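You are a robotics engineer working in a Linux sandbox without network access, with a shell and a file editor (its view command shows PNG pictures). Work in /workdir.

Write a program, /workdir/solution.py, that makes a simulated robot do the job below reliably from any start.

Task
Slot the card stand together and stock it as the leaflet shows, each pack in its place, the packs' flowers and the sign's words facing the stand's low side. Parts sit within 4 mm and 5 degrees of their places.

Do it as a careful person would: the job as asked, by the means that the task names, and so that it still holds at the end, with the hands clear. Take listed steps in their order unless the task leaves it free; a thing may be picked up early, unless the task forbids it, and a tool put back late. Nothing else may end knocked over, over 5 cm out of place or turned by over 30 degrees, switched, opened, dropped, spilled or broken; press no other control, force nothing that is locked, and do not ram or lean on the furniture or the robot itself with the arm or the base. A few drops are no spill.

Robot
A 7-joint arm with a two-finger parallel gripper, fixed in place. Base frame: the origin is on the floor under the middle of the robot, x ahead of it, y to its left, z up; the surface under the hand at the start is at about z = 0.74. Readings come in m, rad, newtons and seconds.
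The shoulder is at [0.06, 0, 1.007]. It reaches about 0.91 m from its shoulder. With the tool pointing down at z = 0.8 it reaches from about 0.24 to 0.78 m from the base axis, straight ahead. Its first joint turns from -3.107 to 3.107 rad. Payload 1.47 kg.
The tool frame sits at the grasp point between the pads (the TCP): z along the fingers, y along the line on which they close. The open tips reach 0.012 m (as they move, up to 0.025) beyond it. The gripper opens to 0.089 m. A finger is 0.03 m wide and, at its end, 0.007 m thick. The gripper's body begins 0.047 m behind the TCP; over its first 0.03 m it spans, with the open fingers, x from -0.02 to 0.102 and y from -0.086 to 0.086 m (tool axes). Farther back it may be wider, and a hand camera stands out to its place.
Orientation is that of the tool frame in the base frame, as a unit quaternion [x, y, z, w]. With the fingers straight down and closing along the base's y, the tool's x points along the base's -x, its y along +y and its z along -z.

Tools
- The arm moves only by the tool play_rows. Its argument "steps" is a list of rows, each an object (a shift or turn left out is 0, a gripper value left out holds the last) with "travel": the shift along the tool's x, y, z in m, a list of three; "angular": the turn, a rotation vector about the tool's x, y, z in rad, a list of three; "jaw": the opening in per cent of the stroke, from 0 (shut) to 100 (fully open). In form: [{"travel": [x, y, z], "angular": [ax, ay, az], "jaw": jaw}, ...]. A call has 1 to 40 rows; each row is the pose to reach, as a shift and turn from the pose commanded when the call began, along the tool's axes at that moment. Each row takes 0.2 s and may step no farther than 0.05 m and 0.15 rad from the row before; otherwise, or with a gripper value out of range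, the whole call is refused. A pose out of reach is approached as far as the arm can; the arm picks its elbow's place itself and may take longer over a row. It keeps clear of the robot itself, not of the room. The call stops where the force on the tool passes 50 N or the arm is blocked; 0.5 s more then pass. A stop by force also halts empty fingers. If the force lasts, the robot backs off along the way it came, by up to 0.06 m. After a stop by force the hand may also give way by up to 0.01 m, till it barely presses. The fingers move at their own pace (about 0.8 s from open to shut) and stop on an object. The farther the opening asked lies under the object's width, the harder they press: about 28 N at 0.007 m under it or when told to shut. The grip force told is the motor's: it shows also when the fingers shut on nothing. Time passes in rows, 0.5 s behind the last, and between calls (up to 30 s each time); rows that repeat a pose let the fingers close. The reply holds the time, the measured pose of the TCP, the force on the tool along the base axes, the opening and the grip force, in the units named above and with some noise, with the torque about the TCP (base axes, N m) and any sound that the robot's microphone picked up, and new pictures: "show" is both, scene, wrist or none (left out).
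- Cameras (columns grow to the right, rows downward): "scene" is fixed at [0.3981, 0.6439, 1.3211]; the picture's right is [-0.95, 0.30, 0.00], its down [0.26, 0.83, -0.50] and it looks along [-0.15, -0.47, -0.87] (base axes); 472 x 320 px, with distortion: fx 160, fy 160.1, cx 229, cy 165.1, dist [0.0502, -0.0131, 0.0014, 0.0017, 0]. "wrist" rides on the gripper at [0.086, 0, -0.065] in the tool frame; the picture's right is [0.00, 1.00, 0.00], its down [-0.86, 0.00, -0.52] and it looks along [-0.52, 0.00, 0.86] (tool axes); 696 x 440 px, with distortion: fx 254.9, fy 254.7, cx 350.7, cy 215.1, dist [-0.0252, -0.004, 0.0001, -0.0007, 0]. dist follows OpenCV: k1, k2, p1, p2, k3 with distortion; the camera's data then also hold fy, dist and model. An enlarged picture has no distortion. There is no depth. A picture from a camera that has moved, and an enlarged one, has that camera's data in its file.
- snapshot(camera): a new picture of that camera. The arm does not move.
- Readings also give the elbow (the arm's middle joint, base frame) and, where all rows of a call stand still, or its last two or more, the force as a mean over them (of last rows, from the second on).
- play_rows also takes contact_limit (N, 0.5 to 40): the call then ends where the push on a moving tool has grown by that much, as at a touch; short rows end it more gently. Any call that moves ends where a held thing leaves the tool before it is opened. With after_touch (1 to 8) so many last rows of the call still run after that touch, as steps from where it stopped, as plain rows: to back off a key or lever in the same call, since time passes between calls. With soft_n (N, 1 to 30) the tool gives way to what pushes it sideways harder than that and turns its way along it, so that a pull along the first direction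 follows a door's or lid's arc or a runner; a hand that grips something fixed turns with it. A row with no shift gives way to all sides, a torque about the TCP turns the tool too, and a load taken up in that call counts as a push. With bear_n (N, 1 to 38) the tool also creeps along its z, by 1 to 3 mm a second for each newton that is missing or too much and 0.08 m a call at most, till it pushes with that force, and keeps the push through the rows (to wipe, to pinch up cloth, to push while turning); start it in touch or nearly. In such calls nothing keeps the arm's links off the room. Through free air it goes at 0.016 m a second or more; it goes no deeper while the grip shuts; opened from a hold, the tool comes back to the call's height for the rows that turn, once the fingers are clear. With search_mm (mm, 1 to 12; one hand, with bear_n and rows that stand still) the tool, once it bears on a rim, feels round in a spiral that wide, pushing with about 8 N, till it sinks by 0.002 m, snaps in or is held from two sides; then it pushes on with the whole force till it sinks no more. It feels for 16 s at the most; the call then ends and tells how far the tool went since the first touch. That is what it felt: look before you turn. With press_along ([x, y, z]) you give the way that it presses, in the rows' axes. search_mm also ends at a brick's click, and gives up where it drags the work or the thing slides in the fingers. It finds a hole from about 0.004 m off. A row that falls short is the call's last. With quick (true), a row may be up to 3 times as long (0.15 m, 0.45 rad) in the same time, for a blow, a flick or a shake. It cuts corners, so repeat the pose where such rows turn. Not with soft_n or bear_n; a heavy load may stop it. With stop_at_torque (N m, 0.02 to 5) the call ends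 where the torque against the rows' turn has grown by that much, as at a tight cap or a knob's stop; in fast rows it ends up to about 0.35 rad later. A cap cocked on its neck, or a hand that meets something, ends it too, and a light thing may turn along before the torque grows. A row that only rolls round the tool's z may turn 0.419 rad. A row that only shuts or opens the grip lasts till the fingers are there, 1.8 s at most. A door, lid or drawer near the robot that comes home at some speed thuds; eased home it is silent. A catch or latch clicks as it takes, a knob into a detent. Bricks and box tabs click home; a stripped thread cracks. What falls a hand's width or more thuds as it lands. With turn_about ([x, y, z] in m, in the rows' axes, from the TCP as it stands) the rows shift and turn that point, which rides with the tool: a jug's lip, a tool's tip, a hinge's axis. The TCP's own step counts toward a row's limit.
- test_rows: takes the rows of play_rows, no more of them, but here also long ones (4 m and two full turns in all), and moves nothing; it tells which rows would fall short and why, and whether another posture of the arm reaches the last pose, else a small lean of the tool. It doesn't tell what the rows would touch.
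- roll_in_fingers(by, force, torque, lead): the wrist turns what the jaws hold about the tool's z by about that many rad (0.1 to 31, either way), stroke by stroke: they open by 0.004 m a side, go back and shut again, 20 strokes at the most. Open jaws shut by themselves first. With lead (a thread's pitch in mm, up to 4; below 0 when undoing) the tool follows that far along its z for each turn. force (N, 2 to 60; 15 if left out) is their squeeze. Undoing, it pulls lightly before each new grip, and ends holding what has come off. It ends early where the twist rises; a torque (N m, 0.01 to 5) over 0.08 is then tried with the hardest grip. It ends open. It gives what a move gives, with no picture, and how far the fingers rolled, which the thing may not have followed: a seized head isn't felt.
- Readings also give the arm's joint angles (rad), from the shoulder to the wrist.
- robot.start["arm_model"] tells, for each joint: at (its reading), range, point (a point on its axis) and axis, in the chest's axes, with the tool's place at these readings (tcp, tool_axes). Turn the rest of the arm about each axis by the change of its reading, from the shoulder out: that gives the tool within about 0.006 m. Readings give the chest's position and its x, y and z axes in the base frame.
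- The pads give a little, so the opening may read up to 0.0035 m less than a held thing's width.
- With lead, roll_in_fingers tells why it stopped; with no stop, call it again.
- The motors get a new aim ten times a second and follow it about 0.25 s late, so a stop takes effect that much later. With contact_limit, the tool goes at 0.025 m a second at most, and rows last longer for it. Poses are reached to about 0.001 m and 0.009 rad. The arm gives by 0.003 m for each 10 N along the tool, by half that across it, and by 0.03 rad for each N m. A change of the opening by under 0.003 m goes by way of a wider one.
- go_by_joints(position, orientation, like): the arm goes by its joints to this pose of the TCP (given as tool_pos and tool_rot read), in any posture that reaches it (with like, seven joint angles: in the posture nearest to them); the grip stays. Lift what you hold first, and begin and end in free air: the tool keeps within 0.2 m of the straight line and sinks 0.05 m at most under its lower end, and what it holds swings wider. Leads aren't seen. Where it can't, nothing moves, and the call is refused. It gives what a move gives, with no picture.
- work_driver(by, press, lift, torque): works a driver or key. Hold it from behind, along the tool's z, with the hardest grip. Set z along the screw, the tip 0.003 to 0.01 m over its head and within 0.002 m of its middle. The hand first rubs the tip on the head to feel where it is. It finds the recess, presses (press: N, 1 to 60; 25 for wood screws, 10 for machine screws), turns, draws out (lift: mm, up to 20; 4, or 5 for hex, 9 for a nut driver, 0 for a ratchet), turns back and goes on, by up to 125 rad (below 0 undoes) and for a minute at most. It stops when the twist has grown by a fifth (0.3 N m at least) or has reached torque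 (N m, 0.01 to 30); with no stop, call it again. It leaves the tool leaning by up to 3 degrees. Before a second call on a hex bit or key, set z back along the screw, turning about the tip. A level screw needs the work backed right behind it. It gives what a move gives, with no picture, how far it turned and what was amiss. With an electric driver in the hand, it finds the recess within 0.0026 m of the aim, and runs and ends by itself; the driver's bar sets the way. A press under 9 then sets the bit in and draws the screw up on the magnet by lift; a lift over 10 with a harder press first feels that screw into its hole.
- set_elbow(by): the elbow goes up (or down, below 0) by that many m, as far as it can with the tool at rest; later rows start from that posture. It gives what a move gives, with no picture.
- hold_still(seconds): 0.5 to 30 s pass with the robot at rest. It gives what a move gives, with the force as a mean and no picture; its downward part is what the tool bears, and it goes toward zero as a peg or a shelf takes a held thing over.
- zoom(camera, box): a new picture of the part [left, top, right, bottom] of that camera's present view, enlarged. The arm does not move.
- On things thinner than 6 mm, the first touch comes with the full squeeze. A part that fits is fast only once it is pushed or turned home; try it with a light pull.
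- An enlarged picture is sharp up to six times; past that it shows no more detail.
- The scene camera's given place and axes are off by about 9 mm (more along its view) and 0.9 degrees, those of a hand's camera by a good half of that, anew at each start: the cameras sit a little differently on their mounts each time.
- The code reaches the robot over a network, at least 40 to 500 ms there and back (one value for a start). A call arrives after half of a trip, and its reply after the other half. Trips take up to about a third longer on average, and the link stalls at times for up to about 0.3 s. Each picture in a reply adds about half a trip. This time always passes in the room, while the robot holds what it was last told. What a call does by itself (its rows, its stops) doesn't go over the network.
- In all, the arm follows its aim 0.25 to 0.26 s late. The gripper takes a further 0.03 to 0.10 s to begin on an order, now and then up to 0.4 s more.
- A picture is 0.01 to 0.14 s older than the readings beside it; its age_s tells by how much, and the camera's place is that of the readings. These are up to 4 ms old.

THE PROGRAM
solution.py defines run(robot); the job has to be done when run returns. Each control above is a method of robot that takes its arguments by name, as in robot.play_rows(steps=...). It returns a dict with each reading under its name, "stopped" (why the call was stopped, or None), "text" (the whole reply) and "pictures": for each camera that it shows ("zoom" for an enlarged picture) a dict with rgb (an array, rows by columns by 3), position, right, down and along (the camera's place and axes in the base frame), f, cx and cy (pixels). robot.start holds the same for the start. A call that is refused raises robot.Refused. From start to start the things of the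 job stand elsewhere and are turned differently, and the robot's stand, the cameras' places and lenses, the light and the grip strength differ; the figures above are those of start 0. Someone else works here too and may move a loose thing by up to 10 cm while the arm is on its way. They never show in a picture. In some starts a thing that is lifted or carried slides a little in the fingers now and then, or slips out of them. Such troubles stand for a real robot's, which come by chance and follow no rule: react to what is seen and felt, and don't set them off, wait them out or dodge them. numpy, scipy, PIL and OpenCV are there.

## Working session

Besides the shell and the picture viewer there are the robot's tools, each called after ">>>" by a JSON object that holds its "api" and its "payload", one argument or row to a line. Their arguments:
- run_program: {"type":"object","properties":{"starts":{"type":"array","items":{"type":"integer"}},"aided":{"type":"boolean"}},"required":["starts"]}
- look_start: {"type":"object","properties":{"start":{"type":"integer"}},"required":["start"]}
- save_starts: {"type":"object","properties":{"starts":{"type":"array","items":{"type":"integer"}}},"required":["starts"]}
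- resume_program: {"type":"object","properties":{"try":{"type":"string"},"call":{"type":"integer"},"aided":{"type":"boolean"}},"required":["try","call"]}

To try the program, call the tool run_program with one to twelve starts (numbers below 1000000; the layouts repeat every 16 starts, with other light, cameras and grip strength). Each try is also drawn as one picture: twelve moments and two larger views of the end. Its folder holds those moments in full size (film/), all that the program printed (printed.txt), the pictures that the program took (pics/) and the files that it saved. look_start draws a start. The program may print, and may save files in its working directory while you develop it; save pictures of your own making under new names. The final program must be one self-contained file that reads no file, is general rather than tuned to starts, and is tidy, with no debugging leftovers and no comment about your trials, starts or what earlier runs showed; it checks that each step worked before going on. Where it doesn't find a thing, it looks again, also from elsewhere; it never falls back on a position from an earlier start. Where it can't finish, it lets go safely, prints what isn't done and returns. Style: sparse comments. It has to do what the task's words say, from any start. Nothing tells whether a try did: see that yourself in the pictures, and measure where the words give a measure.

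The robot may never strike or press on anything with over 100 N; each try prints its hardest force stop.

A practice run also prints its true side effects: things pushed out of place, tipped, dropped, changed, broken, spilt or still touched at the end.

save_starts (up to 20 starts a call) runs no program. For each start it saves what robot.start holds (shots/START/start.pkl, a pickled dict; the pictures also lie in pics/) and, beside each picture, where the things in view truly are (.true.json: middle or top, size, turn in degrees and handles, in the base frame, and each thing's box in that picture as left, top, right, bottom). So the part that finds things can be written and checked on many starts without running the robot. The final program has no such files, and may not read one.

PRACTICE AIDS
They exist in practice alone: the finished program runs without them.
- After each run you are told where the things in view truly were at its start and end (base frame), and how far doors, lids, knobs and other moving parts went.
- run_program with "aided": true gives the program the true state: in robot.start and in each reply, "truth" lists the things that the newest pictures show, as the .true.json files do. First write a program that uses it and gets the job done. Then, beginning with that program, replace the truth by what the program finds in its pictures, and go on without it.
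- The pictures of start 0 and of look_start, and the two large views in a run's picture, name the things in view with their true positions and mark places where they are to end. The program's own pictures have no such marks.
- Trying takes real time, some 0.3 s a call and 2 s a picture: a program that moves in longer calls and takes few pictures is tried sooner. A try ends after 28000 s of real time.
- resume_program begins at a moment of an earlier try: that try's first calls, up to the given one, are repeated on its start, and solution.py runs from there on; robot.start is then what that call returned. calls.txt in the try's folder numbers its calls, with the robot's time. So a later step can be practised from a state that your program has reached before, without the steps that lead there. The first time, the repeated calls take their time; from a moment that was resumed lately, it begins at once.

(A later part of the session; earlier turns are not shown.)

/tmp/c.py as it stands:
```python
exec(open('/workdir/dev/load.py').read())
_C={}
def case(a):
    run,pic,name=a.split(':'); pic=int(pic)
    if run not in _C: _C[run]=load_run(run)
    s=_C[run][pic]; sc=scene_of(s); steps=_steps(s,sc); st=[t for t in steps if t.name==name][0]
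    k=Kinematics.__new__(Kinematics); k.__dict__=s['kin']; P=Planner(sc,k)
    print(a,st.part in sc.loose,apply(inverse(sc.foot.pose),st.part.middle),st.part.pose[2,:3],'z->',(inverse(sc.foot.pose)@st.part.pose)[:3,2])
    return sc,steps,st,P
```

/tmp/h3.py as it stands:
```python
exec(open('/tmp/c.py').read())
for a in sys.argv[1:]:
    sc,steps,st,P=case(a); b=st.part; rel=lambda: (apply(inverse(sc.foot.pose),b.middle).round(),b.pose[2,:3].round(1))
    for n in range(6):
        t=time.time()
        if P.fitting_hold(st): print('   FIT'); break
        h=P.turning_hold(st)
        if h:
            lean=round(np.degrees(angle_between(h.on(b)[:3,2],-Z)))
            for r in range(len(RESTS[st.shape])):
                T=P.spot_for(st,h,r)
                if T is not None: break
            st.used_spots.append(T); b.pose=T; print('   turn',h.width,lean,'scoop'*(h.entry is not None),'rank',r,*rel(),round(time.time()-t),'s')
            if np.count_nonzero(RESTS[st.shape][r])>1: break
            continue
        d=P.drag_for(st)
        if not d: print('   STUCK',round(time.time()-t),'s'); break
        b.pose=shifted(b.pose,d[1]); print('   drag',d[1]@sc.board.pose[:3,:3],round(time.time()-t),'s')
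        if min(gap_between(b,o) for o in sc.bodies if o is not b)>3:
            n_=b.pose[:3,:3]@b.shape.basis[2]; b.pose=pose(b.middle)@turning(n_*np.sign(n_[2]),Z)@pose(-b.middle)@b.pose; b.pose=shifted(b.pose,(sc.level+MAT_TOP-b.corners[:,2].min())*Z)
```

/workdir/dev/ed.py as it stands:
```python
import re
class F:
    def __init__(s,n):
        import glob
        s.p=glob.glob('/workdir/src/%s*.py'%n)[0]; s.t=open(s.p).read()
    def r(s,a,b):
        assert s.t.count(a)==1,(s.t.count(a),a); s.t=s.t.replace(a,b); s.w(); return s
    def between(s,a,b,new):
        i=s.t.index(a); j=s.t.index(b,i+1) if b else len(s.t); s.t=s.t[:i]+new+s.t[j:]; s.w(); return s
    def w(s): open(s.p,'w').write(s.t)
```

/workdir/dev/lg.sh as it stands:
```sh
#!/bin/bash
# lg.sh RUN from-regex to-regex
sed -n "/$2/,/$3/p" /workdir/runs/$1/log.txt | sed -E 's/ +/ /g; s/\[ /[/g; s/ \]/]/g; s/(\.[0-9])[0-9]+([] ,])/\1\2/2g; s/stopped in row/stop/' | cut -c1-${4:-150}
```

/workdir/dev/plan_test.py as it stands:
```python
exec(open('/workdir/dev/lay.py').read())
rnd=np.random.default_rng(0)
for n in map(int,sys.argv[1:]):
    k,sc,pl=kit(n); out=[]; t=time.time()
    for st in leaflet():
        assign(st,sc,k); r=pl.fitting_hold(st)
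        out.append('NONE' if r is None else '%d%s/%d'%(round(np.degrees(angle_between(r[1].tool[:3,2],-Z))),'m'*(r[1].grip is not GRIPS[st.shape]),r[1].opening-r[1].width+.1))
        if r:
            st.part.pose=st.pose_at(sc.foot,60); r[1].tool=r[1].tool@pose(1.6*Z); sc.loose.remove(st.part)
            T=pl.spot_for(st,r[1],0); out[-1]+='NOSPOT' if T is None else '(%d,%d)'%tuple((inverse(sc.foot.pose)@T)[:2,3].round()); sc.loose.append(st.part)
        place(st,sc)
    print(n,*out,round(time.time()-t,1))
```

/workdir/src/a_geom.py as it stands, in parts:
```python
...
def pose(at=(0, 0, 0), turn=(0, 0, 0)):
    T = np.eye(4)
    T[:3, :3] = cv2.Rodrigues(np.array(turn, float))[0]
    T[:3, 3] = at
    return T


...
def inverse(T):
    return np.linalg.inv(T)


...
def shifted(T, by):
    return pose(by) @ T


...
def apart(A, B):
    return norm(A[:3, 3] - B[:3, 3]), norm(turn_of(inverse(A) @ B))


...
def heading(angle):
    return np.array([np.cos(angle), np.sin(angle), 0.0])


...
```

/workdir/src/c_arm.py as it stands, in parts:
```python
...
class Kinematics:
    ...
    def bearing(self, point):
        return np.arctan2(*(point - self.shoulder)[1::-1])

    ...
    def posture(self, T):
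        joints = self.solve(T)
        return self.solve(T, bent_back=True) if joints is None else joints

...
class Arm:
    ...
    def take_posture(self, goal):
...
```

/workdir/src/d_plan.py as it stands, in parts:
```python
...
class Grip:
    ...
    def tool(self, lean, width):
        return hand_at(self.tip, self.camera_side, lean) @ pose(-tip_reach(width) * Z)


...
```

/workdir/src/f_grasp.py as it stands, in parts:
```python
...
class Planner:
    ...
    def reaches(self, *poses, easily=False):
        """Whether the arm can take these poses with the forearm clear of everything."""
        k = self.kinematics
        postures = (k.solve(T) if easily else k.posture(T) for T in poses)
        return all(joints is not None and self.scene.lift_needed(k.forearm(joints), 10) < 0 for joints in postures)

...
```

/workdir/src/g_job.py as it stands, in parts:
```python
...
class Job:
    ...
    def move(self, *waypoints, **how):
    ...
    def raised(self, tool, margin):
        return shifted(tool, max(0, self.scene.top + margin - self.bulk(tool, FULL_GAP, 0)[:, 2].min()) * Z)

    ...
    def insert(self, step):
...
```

```bash
cd /workdir && cat > /tmp/e.py <<'EOF'
import sys; sys.path.insert(0,'/workdir/dev')
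from ed import F
f=F('f')
f.r("""        for sink, slack in product(np.unique(np.minimum((14, 8, 4, 1), lowest / up[2]))[::-1], (12, 6)):
            entry = inverse(body.pose) @ shifted(tool, -sink * up)
""","""        sinks = np.unique(np.minimum((14, 8, 4, 1), lowest / up[2]))[::-1]
        for aside, sink, slack in product((0, 10, -10) if width > np.ptp(body.shape.span) else (0,), sinks, (12, 6)):
            entry = inverse(body.pose) @ shifted(tool, aside * np.cross(up, tool[:3, 1]) - sink * up)
""")
f.r("product((18, 35, 60, 100, 140), range(8))","product((18, 35, 60, 85, 110, 140), range(8))")
c=F('c')
c.r("""        return all(self.posture(T) is not None for T in poses)
""",'''        return all(self.posture(T) is not None for T in poses)

    def drawn_in(self, T):
        """The pose, shifted toward the robot as far as it takes to be within reach."""
        outward = heading(self.bearing(T[:3, 3]))
        poses = (shifted(T, -distance * outward) for distance in range(0, 200, 10))
        return next((near for near in poses if self.reaches(shifted(near, 6 * outward))), T)
''')
c.r("drawn_in = 1 - pull","scale = 1 - pull").r("(last - first)) * drawn_in","(last - first)) * scale")
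g=F('g')
g.r("""        above = self.raised(self.arm.aim, 70)
        self.move(above, rest=0)
        return self.arm.pose[2, 3] > above[2, 3] - 15 and self.arm.take_posture(self.raised(goal, 70))
""","""        return self.rise(70) and self.arm.take_posture(self.raised(goal, 70))
""")
g.r("""    def route(self,""",'''    def rise(self, margin):
        """Takes the hand up above everything; tells whether it got there."""
        begin, end = self.arm.aim, self.raised(self.arm.aim, margin)
        shares = np.linspace(0, 1, int(apart(begin, end)[0] / 36) + 2)[1:]
        self.move(*(self.kinematics.drawn_in(between(begin, end, share)) for share in shares), rest=0)
        return self.arm.pose[2, 3] > end[2, 3] - 15

    def route(self,''')
g.r("self.move(self.raised(self.arm.aim, 40))","self.rise(40)")
g.r("self.arm.move(self.raised(self.arm.aim, 80))","self.rise(80)")
EOF
python3 /tmp/e.py; (python3 /tmp/h3.py '023_start86:260:low panel' '023_start87:255:blue pack' > /tmp/o1 2>&1 &
python3 /tmp/h3.py '023_start92:252:back divider' '020_start35:335:yellow pack' '023_start84:316:back divider' > /tmp/o2 2>&1; wait); cat /tmp/o1 /tmp/o2; python3 dev/plan_test.py 6 12; F='hues\|  *foot\| board\|elbow\|orient\|seen'; dev/lg.sh 023_start83 '^left side' '^right side' 110 | grep -v "$F" | grep -v "stray 0.[5-7]" | head -24;  dev/lg.sh 023_start90 '^left side' '^right side' 110 | grep "gap\|hold\|!!" ; grep -B3 -A1 "pic 331$" runs/023_start83/log.txt | cut -c1-120; grep -B3 "not seen well" runs/023_start81/log.txt
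```

```text
023_start86:260:low panel True [124.93  10.19  13.33] [0.91 0.   0.42] z-> [0.91 0.   0.42]
   drag [  0. 110.   0.] 16 s
   turn 61.25 25  rank 3 [ 15. 167.   0.] [1. 0. 0.] 3 s
   turn 61.25 60  rank 1 [-27. 167.  98.] [0. 1. 0.] 33 s
   turn 4 60  rank 0 [ 11. 279.  32.] [0. 0. 1.] 3 s
   FIT
023_start87:255:blue pack True [-69.3  167.89   6.12] [1.   0.01 0.  ] z-> [1. 0. 0.]
   turn 74.25 30  rank 0 [-67. 167.  51.] [0. 0. 1.] 1 s
   FIT
023_start92:252:back divider True [ -34.81 -112.95   27.02] [ 0.   -0.34  0.94] z-> [-0.    0.34  0.94]
   turn 19.25 10  rank 0 [ -39. -154.   28.] [0. 0. 1.] 3 s
   FIT
020_start35:335:yellow pack True [  71.79 -384.32   22.93] [1. 0. 0.] z-> [-0.11  0.99  0.  ]
   drag [-18.   0.   0.] 13 s
   drag [ 0. 18.  0.] 24 s
   drag [-12.73 -12.73   0.  ] 20 s
   drag [18. -0.  0.] 18 s
   drag [-12.73  12.73   0.  ] 14 s
   drag [-12.73 -12.73   0.  ] 27 s
023_start84:316:back divider True [ 25.89  -1.99 134.22] [-0.01  0.11  0.99] z-> [ 0.01 -0.11  0.99]
   STUCK 2 s
6 0/14(3,140) 0/14(101,-42) 15/14(101,0) 15/14(101,0) 15/14(101,0) 25/14(50,280) 25/14(50,280) 40/14(50,280) 0/14(13,280) 8/14(-25,154) 8/14(-39,154) 8/14(-11,154) 15/14(-25,154) 30/14(-53,-182) 0/14(3,154) 40/14(73,154) 0/14(59,154) 0/14(-53,-182) 40/14(-109,0) 3.7
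12 0/14(3,140) 0/14(101,-42) 15/14(101,0) 15/14(101,0) 15/14(101,0) 25/14(50,280) 25/14(50,280) 25/14(50,280) 0/14(13,280) 8/14(-25,154) 8/14(-39,154) 8/14(-25,154) 15/14(-25,154) 15/14(-53,-182) 15/14(3,154) 30/14(101,84) 0/14(59,154) 0/14(-53,-182) 40m/14(13,280) 2.8
left side 69.5 call 47
 hold True 6.0 20.0 [26. 0. 114.17] [180. 0. 0.] lean 0
 look 0.97 [0.0 -0.0 -0.0] [-0.0 -0.0 0.0]
 gap 5.9 6.0 [0.1, 0.1, 0.1] [0.69 0.2 -0.6] [0.2 -0.0 0.1]
INJECT 6 11
!! left side: it slipped out of the fingers call 57 pic 19
 stray 0.89 [45.2 108.0 19.5] [0. -1. 0.]
 scoop [0. 13.62 4.9] [40. 0. 0.]
 hold False 6 31 [-21.06 0. 95.9] [127.2 -0. 127.2] lean 50
 gap 8.2 6 [-0.3, 1.4, 3.8] [2.5 3.27 -1.4] [-0.3 0.0 -0.3]
!! left side: it slipped out of the fingers call 96 pic 29
 stray 0.89 [44.1 106.6 19.4] [0. -1. 0.]
 scoop [0. 13.64 4.9] [40. 0. 0.]
 hold False 6 31 [-21.22 -0. 98.3] [127.2 -0. 127.2] lean 50
 gap 0.0 6 [0.8, 0.0, 0.0] [-0.72 -0.0 -0.6] [0.3 -0.2 0.2]
!! left side: the fingers did not close on it as planned call 132 pic 38
 stray 0.89 [52.0 107.0 19.3] [0.0 -1. 0.]
 hold False 42.25 54.2 [-46.2 -25.9 21.1] [29.5 110.4 110.4] lean 30
 gap 41.8 42.25 [0.4, 0.0, -0.6] [0.4 0.3 -1.0] [-0.0 0.2 0.0]
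 spot [-22.47 140.1 50.5] [0.0 90. -0.0]
 in hand 0.96 [1.5 0.2 -0.0] [0.0 0.2 0.2]
 set [1.63 1.2 0.3] [-0.0 0. 0.4] [-1.0, 0.7, 0.2]
 hold False 6 18 [-35.05 -0. 35.8] [-155.8 -0. -90.] lean 30
 gap 6.2 6 [-1.0, 0.1, -1.1] [0.02 0.7 -0.6] [-0.1 -0.2 0.2]
 hold True 6.0 20.0 [26. 0. 114.17] [180. 0. 0.] lean 0
 gap 6.3 6.0 [0.1, -0.2, 0.2] [0.27 -0.1 -0.0] [0.0 0.1 -0.]
!! left side: it slipped out of the fingers call 59 pic 19
 hold False 6 31 [-49.71 0. 51.3] [-155.8 0. -90.] lean 25
 gap 30.6 6 [0.3, 0.4, -0.5] [-10.43 0.6 -23.5] [-0.3 -0.1 -0.1]
!! left side: the fingers did not close on it as planned call 96 pic 28
 hold False 6 25 [-70.59 0. 35.8] [-155.8 0. -90.] lean 24
 gap 25.2 6 [1.0, 0.1, 0.6] [-12.24 0.2 -27.7] [0.0 0.1 0.1]
!! left side: the fingers did not close on it as planned call 113 pic 32
 hold False 6 25 [-70.59 -0. 35.8] [-155.8 0. -90.] lean 24
 gap 25.2 6 [-0.4, -0.8, -0.1] [-2.85 -0.6 -6.0] [0.0 -0.1 -0.4]
!! left side: the fingers did not close on it as planned call 132 pic 36
 hold False 10.25 22.2 [26.1 -26.9 126.6] [-90.7 -90.7 -52.3] lean 53
 gap 10.1 10.25 [0.2, 0.5, 0.0] [-0.3 -0.1 -0.8] [-0.2 -0.1 0.2]
 hold True 6.0 20.0 [26. 0. 114.17] [180. 0. 0.] lean 0
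 gap 6.4 6.0 [0.3, 1.1, 0.1] [0.39 -0.0 -0.4] [0.0 -0.2 0.]
hues []
  hold False 74.25 80.25 [-12.98   0.12  43.53] [-155.88    0.    -90.  ] lean 30
  gap 80.2 74.25 [-1.8, -1.3, 0.2] [-1.07 -1.23 -3.89] [-0.15  0.26  0.22]
!! purple pack: the fingers did not close on it as planned call 1182 pic 331
  foot 0.88 [-0.43 -0.37  0.01] [0.   0.   0.03]
foot views [0.69, 0.62, 0.62, 0.61, 0.6]
!! finding the kit: the foot was not seen well enough call 21 pic 6
```

```bash
cd /workdir && ls && wc -l src/*.py && cat dev/build.sh && cat src/g_job.py
```

```text
d0
dev
pics
runs
shots
solution.py
src
start0
   314 src/a_geom.py
   431 src/b_vision.py
   201 src/c_arm.py
    94 src/d_plan.py
   289 src/e_scene.py
   245 src/f_grasp.py
   574 src/g_job.py
  2148 total
#!/bin/bash
cd /workdir
if [ "$1" = final ]; then cat src/[a-z]_*.py | grep -v '#dbg$' > solution.py
else cat src/[a-z]_*.py dev/tail_debug.py > solution.py; [ -n "$1" ] && echo "$1" >> solution.py; fi
python3 -c "exec(open('/workdir/solution.py').read())"


# ---------------------------------------------------------------- the job

BERTHS = ((110, 20), (25, 20), (15, 12), (10, 6))  # beside and above what is passed
MOST_MOVES, MOST_REPAIRS = 24, 10


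class Job:
    def __init__(self, robot):
        self.arm = Arm(robot)
        self.kinematics = self.arm.kinematics
        self.steps = leaflet()
        self.scene = self.planner = None
        self.held = self.hold = self.held_for = self.watch = None

    # ---- moving about

    def move(self, *waypoints, **how):
        arm = self.arm
        arrived = arm.move(*waypoints, **how)
        if self.held:
            self.held.pose = arm.pose @ inverse(self.hold.tool)
            if arm.gap < max(self.hold.width / 2, self.hold.width - 4) or 'left the tool' in str(arm.reply['stopped']):
                fall = min(0, self.scene.lift_needed(self.held.points, 0))
                self.held.pose, self.held = shifted(self.held.pose, fall * Z), None
                raise Setback('it slipped out of the fingers')
        return arrived

    def bulk(self, tool, gap, sag):
        """Points of the hand, of a low forearm, and of what is held as if it had slid down a little."""
        points = [apply(tool, hand_points(round(max(self.arm.gap, gap or 0)))[::9])]
        joints = self.kinematics.posture(tool) if tool[2, 2] > -0.87 else None
        if joints is not None:
            points.append(self.kinematics.forearm(joints))
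        if self.held:
            points.append(apply(tool @ inverse(self.hold.tool), self.held.shape.points[::3]) - sag * Z)
        return np.vstack(points)

    def raised(self, tool, margin):
        return shifted(tool, max(0, self.scene.top + margin - self.bulk(tool, FULL_GAP, 0)[:, 2].min()) * Z)

    def rise(self, margin):
        """Takes the hand up above everything; tells whether it got there."""
        begin, end = self.arm.aim, self.raised(self.arm.aim, margin)
        shares = np.linspace(0, 1, int(apart(begin, end)[0] / 36) + 2)[1:]
        self.move(*(self.kinematics.drawn_in(between(begin, end, share)) for share in shares), rest=0)
        return self.arm.pose[2, 3] > end[2, 3] - 15

    def route(self, goal, gap, pull, berth, margin):
        path = self.arm.arc_to(goal, self.hold.tool[2, :3] if self.held and self.hold.grip else -Z, pull)
        lifts = np.pad([max(0, margin + self.scene.lift_needed(self.bulk(T, gap, margin), berth)) for T in path], 1)
        heights = np.max([lifts[:-2], lifts[1:-1], lifts[2:]], axis=0) + [T[2, 3] for T in path]
        heights = np.minimum(np.maximum.accumulate(heights), np.maximum.accumulate(heights[::-1])[::-1])
        return [shifted(T, (height - T[2, 3]) * Z) for T, height in zip(path, heights)]

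    def approach(self, goal, gap):
        """Goes to the goal, or as near above it as is clear of everything; tells whether it could."""
        for pull, berth in product((0, 0.08, 0.16), BERTHS[bool(self.held):]):
            path = self.route(goal, gap, pull, *berth)
            if self.kinematics.reaches(*path[::2], path[-1]):
                break
        return self.move(*path, gap=gap, rest=3) or (self.swing_over(goal) and self.move(path[-1], gap=gap, rest=3))

    def travel(self, goal, gap=None):
        if not self.approach(goal, gap):
            raise Setback('the arm did not get there')
        self.arm.raise_elbow()

    def swing_over(self, goal):
        """Goes high above the goal by the joints, which also sets the elbow right."""
        return self.rise(70) and self.arm.take_posture(self.raised(goal, 70))

    # ---- looking

    def look_at(self, target, camera_side, lean, distance, points=None):
        """A list with the view from there, empty if that is out of reach."""
        arm, goal = self.arm, viewpoint(target, camera_side, lean, distance)
        if self.kinematics.solve(goal) is None:
            return []
        if not self.held and (arm.is_contorted() or apart(arm.aim, goal)[1] > 0.7):
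            self.swing_over(goal)
        return [arm.picture(points)] if self.approach(goal, None if self.held else FULL_GAP) else []

    def glances(self, body, points, distance, turn=0.0, higher=0.0):
        """Views of the body from one side after another, the most telling first."""
        angles = yaw_of(self.scene.foot.pose) + turn + np.arange(8) * np.pi / 4
        eyes = [body.middle + 0.62 * distance * heading(angle) + (distance + higher) * Z for angle in angles]
        rays = unit(np.array(eyes) - body.middle)
        sides = unit(np.cross(rays, Z))
        merits = ([self.scene.share_seen(body, eye) for eye in eyes]
                  + 0.3 * abs(rays @ body.pose[:3, :3] @ body.shape.basis[2]))
        for _ in eyes:
            facing = sides @ heading(self.kinematics.bearing(body.middle) + 0.9 * self.kinematics.swing(self.arm.aim))
            k = np.argmax(merits + 0.08 * abs(facing))
            merits[k] = -np.inf
            for view in self.look_at(eyes[k] - distance * Z, np.copysign(1, facing[k]) * sides[k], 10, distance, points):
                merits -= 0.4 * (sides @ sides[k]).clip(0)
                yield view

    def survey(self, swing=0.0):
        board, views = self.scene.board, []
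        depth, length, _ = BOARD.size
        box = block_points(((-depth / 2 - 20, depth / 2 + 20), (-170, 170), (0, 110)), 9999)
        stations = np.linspace(70 - length / 2, length / 2 - 70, int(length / 160))
        for lean, row in ((34, stations), (4, stations[::-1])):
            for y in row:
                patch, side = board.pose @ pose(y * Y), heading(yaw_of(board.pose) + swing)
                looks = (self.look_at(patch[:3, 3], side, lean + ease * (19 - lean), 370, apply(patch, box))
                         for ease in (0, 0.5, 1))
                views += next(filter(None, looks), [])
        return views

    # ---- finding the kit

    def find_foot(self):
        arm, k = self.arm, self.kinematics
        first = k.bearing(arm.pose[:3, 3])
        for distance, turn in product((520, 430, 610), (0, -0.6, 0.6, -1.2, 1.2, -1.8, 1.8)):
            side = heading(first + turn)
            target = k.shoulder * (1, 1, 0) + distance * side + (TABLE + 8) * Z
            if not arm.take_posture(viewpoint(target, side, 22, 430)):
                continue
            arm.set_gap(FULL_GAP)
            views = [arm.picture()]
            edges = EdgeField(views, pose(target, (first + turn) * Z), (280, 420))
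            feet = [Body(FOOT, T) for T in edges.candidates(FOOT, np.eye(4), 1, 4)]
            feet += [foot.flipped(HALF_TURN) for foot in feet]
            for foot in feet:
                search(foot, views, [], (6, 6, 12, 0.01, 0.01, 0.05))
                fit(foot, views, [], (9, 9, 15, 0.02, 0.02, 0.1), reaches=(4, 3, 2, 2))
            feet = [f for f in feet if f.support > 0.8 and views[0].sees(f.corners, []).mean() > 0.5]
            if feet:
                return max(feet, key=lambda f: f.support)
        raise Setback('the foot was not found')

    def foot_in(self, view):
        foot = Body(FOOT, self.scene.foot.pose)
        search(foot, [view], [], (10, 10, 10, 0.01, 0.01, 0.02), count=1500)
        fit(foot, [view], [], (20, 20, 20, 0.04, 0.04, 0.1), reaches=(3, 2, 1, 1, 0.7, 0.5))
        return foot

    def study_foot(self):
        """Looks at the foot from all round, which tells its pose and the lens's errors."""
        foot, views = self.scene.foot, []
        bearing = self.kinematics.bearing(foot.middle)
        overview = self.look_at(foot.middle, heading(bearing), 16, 465)
        for swing, lean, distance in ((1.5, 0, 250), (1.4, 42, 320), (-1.5, 38, 310), (-2.5, 12, 260)):
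            views += self.look_at(foot.middle, heading(bearing + swing), lean, distance,
                                  apply(foot.pose, FOOT.corners * 1.3))
        fits = {view: self.foot_in(view) for view in overview + views}
        views = [view for view, body in fits.items() if body.support > SURE]
        note('foot views', [round(b.support, 2) for b in fits.values()])  #dbg
        if len(views) < 4 or not overview:
            raise Setback('the foot was not seen well enough')
        reconcile(self.arm.lens, foot, views, [fits[view].pose for view in views])
        self.scene.orient(foot, views, FLIPS[:2])
        if min(fit(replace(foot), [view], [], (1, 1, 1, 0.003, 0.003, 0.01)) for view in views) < SURE:
            raise Setback('the views of the foot disagree')
        self.scene.board.pose = foot.pose
        self.scene.find_board(views)
        return views

    def missing(self, shape):
        return sum(s.shape is shape for s in self.steps) - sum(b.shape is shape for b in self.scene.loose)

    def find_kit(self):
        lens = self.arm.lens
        self.scene = scene = Scene(self.find_foot())
        self.planner, foot = Planner(scene, self.kinematics), scene.foot
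        views = self.study_foot()
        for swing in (0, 0.9):
            views += self.survey(swing)
            views += self.look_at(foot.middle, scene.board.pose[:3, 0], 10, 300, apply(foot.pose, FOOT.corners * 1.5))
            again = self.foot_in(views[-1])
            if again.support < SURE or apart(again.pose, foot.pose)[0] > 2:
                raise Setback('the kit was moved meanwhile')
            calibrate(lens, [foot], views, [scene.level + 3], (3, 2, 2, 1.5, 1, 1, 0.7))
            edges = EdgeField(views, scene.board.pose, BOARD.size[:2] / 2 + 60)
            for shape in RACKED:
                scene.find_racked(shape, self.missing(shape), edges, views)
            if not any(map(self.missing, RACKED)):
                break
        for body in scene.loose:
            scene.refit(body, views)
        floors = [scene.level + 3] + [scene.rack_top(body.shape) for body in scene.loose]
        calibrate(lens, scene.things, views, floors, (1, 0.7, 0.5))
        foot.pose = pose(foot.pose[:3, 3], yaw_of(foot.pose) * Z)
        scene.follow([scene.board] + scene.racks, views)
        for body in scene.loose:
            if body.shape in (PACK, SIGN):
                scene.orient(body, views, FLIPS[:2])
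        scene.name_packs(views)
        note('lens', lens.error * [1, 1, 1, 1e3, 1e3, 1e3, 1e3], show(foot.pose), show(inverse(foot.pose) @ scene.board.pose))  #dbg
        [note(' ', b.shape.name, b.colour, round(b.support, 2), show(inverse(foot.pose) @ b.pose)) for b in scene.loose]  #dbg

    # ---- finding one part

    def inspect(self, step, enough=LIKELY):
        """Measures the step's part afresh; forgets it and says so if it is not there."""
        scene, body, expected, views = self.scene, step.part, step.part.pose, []
        near_stand = norm((body.middle - scene.foot.middle)[:2]) < 110
        points = np.vstack([body.corners - 12, body.corners + 12] + [scene.foot.corners] * int(near_stand))
        others = [other for other in scene.bodies + [scene.board] if other is not body]
        for view in islice(self.glances(body, points, 205, 0.3 * step.misses), 4):
            views.append(view)
            if near_stand:
                scene.follow(scene.stand, views)
            body.pose = expected
            scene.measure(body, scene.unexplained(views, others, step.colour), 3)
            note('  seen', round(body.support, 2), show(inverse(step.seat_on(scene.foot)) @ body.pose))  #dbg
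            if body.support > 0.8 and step.is_seated(scene.foot):
                break
            if len(views) >= 3 - (body.pose[2, 2] > 0.999) and not 0.45 < body.support < 0.85:
                break
        if body.support < (0.55 if step.is_seated(scene.foot) else enough):
            scene.loose.remove(body)
            body.pose = expected
            return False
        if body.shape in (PACK, SIGN) or not step.is_seated(scene.foot):
            scene.orient(body, views, FLIPS)
        scene.settle(body)
        scene.name_packs(views)
        return True

    def views_around(self, place, turn):
        marker = Body(PACK, pose((*place[:2], self.scene.level - 20)))
        higher = np.clip(place[2] - self.scene.level - 120, 0, 140)
        box = apply(marker.pose, block_points(((-150, 150), (-150, 150), (20, 120 + 1.5 * higher)), 9999))
        return list(self.glances(marker, box, 330, turn, higher))

    def rounds_of_views(self, step):
        places = step.part and step.part.middle, step.last_rest, self.scene.foot.middle
        for place, turn in zip(places, (0, 1.2, -1.2)):
            if place is not None:
                yield self.views_around(place, turn + 0.3 * step.misses)
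            yield self.survey(turn + 0.1 * step.misses)

    def search_for(self, step):
        scene, lost = self.scene, step.part
        for views in filter(None, self.rounds_of_views(step)):
            scene.follow([scene.board] + scene.racks + scene.loose, views)
            scene.follow(scene.stand, views)
            for strays in scene.find_strays(step.shape, step.colour, views):
                for step.part in strays[:2]:
                    scene.loose.append(step.part)
                    if self.inspect(step, SURE) and step.part.colour == step.colour:
                        return
        step.part = lost
        step.misses += MOST_MOVES // 3
        raise Setback('it was not found')

    # ---- handling one part

    def look_again(self, body, hold):
        arm, scene = self.arm, self.scene
        above = shifted(body.pose @ hold.tool, (body.shape.size[2] - hold.grip.tip[2] + 55) * Z)
        options = [T for T in (above @ pose(-50 * Y), above @ pose(50 * Y)) if self.planner.reaches(T, easily=True)]
        self.travel(max(options, key=lambda T: scene.share_seen(body, (T @ CAMERA)[:3, 3]), default=above),
                    hold.opening)
        before = body.pose
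        fit(body, [arm.picture(body.corners, 15)], scene.bodies, (1, 1, 0.2, 0.003, 0.003, 0.02))
        note('  look', round(body.support, 2), show(inverse(before) @ body.pose))  #dbg
        if body.support < LIKELY:
            body.pose = before
            raise Setback('it is not where it was')

    def close_up(self):
        return self.arm.picture(apply(self.held.pose, np.array([self.hold.grip.watched])), 0)

    def pick(self, step, hold):
        arm, scene, body, grasp = self.arm, self.scene, step.part, hold.on(step.part)
        *_, clear = self.planner.way_up(grasp, hold.opening)
        self.travel(clear, hold.opening)
        body.support = 0.0
        for goal in (clear, grasp):
            arrived = self.move(goal, pace=4.9, limit=5, rest=1) or apart(arm.pose, goal)[0] < 2.5
            if not arrived:
                break
        if arrived:
            arm.set_gap(0)
        note('  gap', round(arm.gap, 1), hold.width, arm.reply['force'], show(inverse(grasp) @ arm.pose))  #dbg
        widest = hold.width + 2.5 if hold.entry is None else hold.opening - 2
        if not (arrived and hold.width - 3.6 < arm.gap < widest):
            arm.set_gap(hold.opening)
            self.move(shifted(arm.aim, (clear - grasp)[:3, 3]), pace=5, rest=0)
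            raise Setback('the fingers did not close on it as planned')
        slid = inverse(grasp) @ arm.pose
        hold.tool = hold.tool @ pose(slid[:3, 3] * (1, 0, 1), turn_of(slid) * Y)
        self.held, self.hold, self.held_for = body, hold, step
        scene.loose.remove(body)
        if hold.grip:
            view = self.close_up()
            seen = Body(body.shape, view.tool @ inverse(hold.tool))
            fit(seen, [view], scene.bodies, (1, 1, 1, 0.003, 0.003, 0.01), pivot=np.array(hold.grip.watched))
            self.watch = Watch(seen, view, scene.bodies, hold.grip.axis)
        self.draw_out()

    def draw_out(self):
        """Lifts the part a little, straightening it first so that it cannot jam in a slot."""
        body, tool = self.held, self.arm.aim
        if 0.02 < angle_between(body.pose[:3, 2], Z) < 0.18:
            upright = pose(body.pose[:3, 3]) @ turning(body.pose[:3, 2], Z) @ pose(-body.pose[:3, 3])
            tool = shifted(upright @ tool, (body.corners - apply(upright, body.corners))[:, 2].max() * Z)
        if not self.move(tool, shifted(tool, 22 * way_out(tool)), pace=5, rest=0):
            raise Setback('it did not come free')

    def align(self, step, views):
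        """Measures the stand and how the part sits in the fingers."""
        scene, body, hold, axis = self.scene, self.held, self.hold, self.hold.grip.axis
        seated = apply(step.seat_on(scene.foot), step.shape.corners)
        views.append(self.arm.picture(np.vstack([body.corners, seated, scene.foot.corners])))
        body.pose = views[-1].tool @ inverse(hold.tool)
        fit(body, views[-1:], scene.bodies, np.r_[0.3 + 0.2 * axis, 0.01 - 0.005 * axis],
            pivot=np.array(hold.grip.tip, float))
        note('  held', round(body.support, 2), show(hold.tool @ inverse(views[-1].tool) @ body.pose))  #dbg
        hold.tool = inverse(body.pose) @ views[-1].tool
        if not scene.follow(scene.stand, views, [body]):
            raise Setback('the stand is not where it was')

    def lower(self, tool_at, bottom, mouth, limit, pace=2.0):
        """Lowers the part, circling at the mouth and wherever it sticks; tells how far down it got."""
        def height():
            return (self.arm.pose - tool_at(0))[2, 3]

        radius = 0.9
        while True:
            top, path = height(), []
            z = top + 1
            while z > bottom:
                share = (mouth + 1.5 - z) / 4
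                circling = 0 < share < 1
                z = max(bottom, z - (0.3 if circling else pace))
                path.append(shifted(tool_at(z), radius * share * heading(4.3 * z)) if circling else tool_at(z))
            if self.move(*path, pace=5, limit=limit, rest=1) or not max(bottom, 0) + 1.2 < height() < top - 1.2:
                note('  down', round(height(), 1), bottom, self.arm.reply['force'], str(self.arm.reply['stopped'])[:4])  #dbg
                return height()
            note('  stuck', round(height(), 1))  #dbg
            mouth, radius = height(), 1.6

    def insert(self, step):
        foot, views, misses = self.scene.foot, [], 0
        halts = [h for h in (step.way[0][2], step.halt, step.drop or -3) if h]

        def tool_at(height):
            return step.pose_at(foot, height) @ self.hold.tool

        self.travel(tool_at(halts[0]))
        while halts:
            trusted = misses == 1 or (step.misses % 3 == 2 and not misses)  # the close-up may mislead
            if not trusted and self.watch.has_slid(self.close_up(), self.scene.bodies):
                raise Setback('it has slid in the fingers')
            self.align(step, views)
            limit, pace = (5, 4) if halts[0] == step.way[0][2] else (8, 2)
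            short = self.lower(tool_at, halts[0], step.mouth, limit, pace) - max(halts[0], 0)
            if short < (6 if misses == 2 and len(halts) == 1 else 2.2):
                halts.pop(0)
                continue
            misses += 1
            if misses == 3:
                raise Setback('it does not go in')
            views.clear()
            self.move(shifted(self.arm.aim, 5 * Z), pace=2)
        self.release(step.seat_on(foot), self.hold.grip.slack)

    def release(self, at, *slacks):
        body, hold = self.held, self.hold
        body.pose, body.support, self.held = at, 0.0, None
        self.scene.loose.append(body)
        for slack in slacks:
            self.arm.set_gap(hold.width + slack)
        self.move(shifted(self.arm.aim, 36 * way_out(self.arm.aim)), pace=6, rest=0)

    def measure_in_hand(self):
        """Only a part that is wide between the pads shows the camera enough of itself."""
        body, hold = self.held, self.hold
        if hold.width > 8:
            view, axis = self.arm.picture(body.corners, 30), abs(hold.tool[:3, 1])
            seen, pads = Body(body.shape, view.tool @ inverse(hold.tool)), apply(hold.tool, 18 * Z)
            spread = np.r_[7 - 6.6 * axis, 0.005 + 0.12 * axis]
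            search(seen, [view], self.scene.bodies, spread, pivot=pads, count=3000)
            fit(seen, [view], self.scene.bodies, spread, pivot=pads)
            note('  in hand', round(seen.support, 2), show(hold.tool @ inverse(view.tool) @ seen.pose))  #dbg
            if seen.support > SURE:
                hold.tool = inverse(seen.pose) @ view.tool

    def set_down(self, step):
        for rank in range(len(RESTS[step.shape])):
            spot = self.planner.spot_for(step, self.hold, rank)
            if spot is not None:
                break
        else:
            step.used_spots.clear()
            raise Setback('there is no room to set it down')
        note('  spot', show(inverse(self.scene.foot.pose) @ spot))  #dbg
        step.used_spots.append(spot)
        self.travel(spot @ self.hold.tool)
        self.measure_in_hand()

        def tool_at(height, aside=0):
            return shifted(spot, height * Z) @ self.hold.tool @ pose(aside * Y)

        self.move(tool_at((self.arm.aim - tool_at(0))[2, 3]), rest=0)
        if apply(spot, step.shape.corners)[:, 2].min() > self.scene.level:
            if all(self.lower(partial(tool_at, aside=y), -3, np.inf, 6) > 14 for y in (0, 2, -2, 4, -4)):
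                raise Setback('it does not go into the rack')
        else:
            self.move(tool_at(-3), pace=2.5, limit=6 if self.hold.width < 8 else 3, rest=1)
        note('  set', show(inverse(spot) @ self.held.pose), self.arm.reply['force'])  #dbg
        if apart(spot, self.held.pose)[0] > 40:
            raise Setback('something is in the way')
        if rank == 0:
            step.used_spots.pop()
        self.release(spot, 3.2, self.hold.opening - self.hold.width)

    def drag_clear(self, step):
        """Draws a part that lies flat away from its neighbours; tells whether there was a way to."""
        plan = self.planner.drag_for(step)
        if plan:
            press, shift = plan
            self.travel(press, DRAG_GAP)
            self.move(shifted(press, -3 * Z), pace=3, limit=3, rest=1)
            note('  drag', shift, show(inverse(press) @ self.arm.pose), self.arm.reply['force'])  #dbg
            if apart(self.arm.pose, press)[0] < 4:
                pressed = shifted(self.arm.aim, -1.5 * Z)
                self.move(pressed, shifted(pressed, shift), pace=3, limit=15, rest=1)
                note('  dragged', show(inverse(press) @ self.arm.pose), self.arm.reply['force'])  #dbg
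            self.move(shifted(self.arm.aim, 30 * Z), pace=6, rest=0)
        return bool(plan)

    def make_room(self, stray):
        """Sets a loose part aside that stands close to the stray one; tells whether there was one."""
        near = [body for body in self.scene.loose if body is not stray and crowds(body, stray)]
        for body in sorted(near, key=lambda b: norm(b.points - stray.middle).min()):
            own = next(s for s in self.open_steps() + self.steps if (s.shape, s.colour) == (body.shape, body.colour))
            errand = replace(own, part=body, makes_way_for=stray, misses=0)
            hold = self.inspect(errand) and self.planner.turning_hold(errand)
            if hold:
                note('  aside', body.shape.name, hold.width)  #dbg
                self.pick(errand, hold)
                self.set_down(errand)
                return True
        return False

    # ---- the steps

    def advance(self, step):
        """Takes the step's part one move nearer to its seat, or tells that it is there."""
        scene = self.scene
        if step.part is None:
            step.part = min((b for b in scene.loose if (b.shape, b.colour) == (step.shape, step.colour)),
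                            key=lambda b: norm(b.middle - self.kinematics.shoulder), default=None)
        known = step.part in scene.loose and step.part.support > SURE
        if not known and not (step.part in scene.loose and self.inspect(step)):
            self.search_for(step)
        body, step.last_rest = step.part, step.part.middle
        if step.is_seated(scene.foot):
            body.pose = step.seat_on(scene.foot)
            scene.loose.remove(body)
            scene.placed.append(body)
            return True
        fitting = self.planner.fitting_hold(step)
        body.pose, hold = fitting or (body.pose, self.planner.turning_hold(step))
        if hold is None:
            body.support = 0.0
            if self.drag_clear(step) or self.make_room(body):
                return False
            step.misses += 2
            raise Setback('the hand cannot get hold of it')
        hold.entry is None or note('  scoop', show(inverse(hold.tool) @ hold.entry))  #dbg
        note('  hold', bool(fitting), hold.width, hold.opening, show(hold.tool), 'lean', round(np.degrees(angle_between(hold.on(body)[:3, 2], -Z))))  #dbg
        if fitting and known:
            self.look_again(body, hold)
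        self.pick(step, hold)
        (self.insert if fitting else self.set_down)(step)
        return False

    def find_stand(self, turn):
        scene, held, views = self.scene, [self.held] if self.held else [], []
        if scene.follow(scene.stand, [self.arm.picture(scene.foot.corners, 15)], held):
            return
        self.rise(40)
        for y in (0, -200, 200):
            views += self.look_at(apply(scene.board.pose, y * Y), heading(yaw_of(scene.board.pose) + turn), 16, 450)
            if not y and scene.follow(scene.stand, views, held):
                return
        if not scene.relocate(views, held):
            raise Setback('the stand was not found')

    def recover(self, step):
        lift = self.scene.lift_needed(self.bulk(self.arm.aim, None, 20), 25)
        self.move(shifted(self.arm.aim, max(lift, 0) * Z), pace=6)
        self.find_stand(0.5 * np.sin(step.misses - 1))
        if self.held:
            self.set_down(self.held_for)

    def complete(self, step):
        upset = False
        note(step.name, self.arm.reply['clock'], 'call', self.arm.robot.calls)  #dbg
        for moves in range(MOST_MOVES):
            if moves + step.misses > MOST_MOVES:
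                break
            try:
                if upset:
                    self.recover(step)
                upset = False
                if self.advance(step):
                    return
            except Setback as setback:
                print(f'{step.name}: {setback}')
                step.misses, upset = step.misses + 1, True
        raise Setback(f'the {step.name} could not be put in its place')

    def set_up(self):
        for _ in range(3):
            try:
                return self.find_kit()
            except Setback as setback:
                print(f'finding the kit: {setback}')
        raise Setback('the kit was not found')

    def review(self):
        """Looks at the whole stand; parts that are out of their seats count as loose again."""
        scene = self.scene
        whole = Body(PACK, scene.foot.pose @ pose(40 * Z))
        views = list(islice(self.glances(whole, np.vstack([b.corners for b in scene.stand]), 250), 4))
        if not scene.follow(scene.stand, views):
            scene.relocate(views)
        for step in self.steps:
            body = step.part
            if body in scene.placed and sum(view.sees(body.points, scene.bodies).mean() for view in views) > 0.4:
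                seated = body.corners
                scene.measure(body, views, 1.5)
                note('review', body.shape.name, round(body.support, 2), show(inverse(step.seat_on(scene.foot)) @ body.pose), scene.print_agrees(body, views) if body.shape in (PACK, SIGN) else '')  #dbg
                moved = norm(body.corners - seated).max() > 3.5 and not step.is_seated(scene.foot)
                if body.support < 0.45 or (moved and body.support > 0.8):
                    body.support = 0.0
                    scene.placed.remove(body)
                    scene.loose.append(body)
                else:
                    body.pose = step.seat_on(scene.foot)

    def open_steps(self):
        return [step for step in self.steps if not self.scene or step.part not in self.scene.placed]

    def work(self):
        self.set_up()
        for _ in range(len(self.steps) + MOST_REPAIRS):
            step = self.open_steps()[0]
            self.complete(step)
            if step.misses or not self.open_steps():
                self.review()
            if not self.open_steps():
                return

    def leave(self):
        """Lowers what is still held until it rests, lets go and takes the hand clear."""
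        if self.held:
            self.arm.move(shifted(self.arm.aim, -300 * Z), pace=4, limit=4)
            self.release(self.held.pose, 8)
        if self.scene:
            self.rise(80)


def run(robot):
    job = Job(robot)
    for stage in (job.work, job.leave):
        try:
            stage()
        except Exception as trouble:
            print(f'Stopped: {trouble}.')
            note(traceback.format_exc())  #dbg
    undone = ', '.join(step.name for step in job.open_steps())
    print(f'Not done: {undone}.' if undone else 'The stand is built and stocked.')
```

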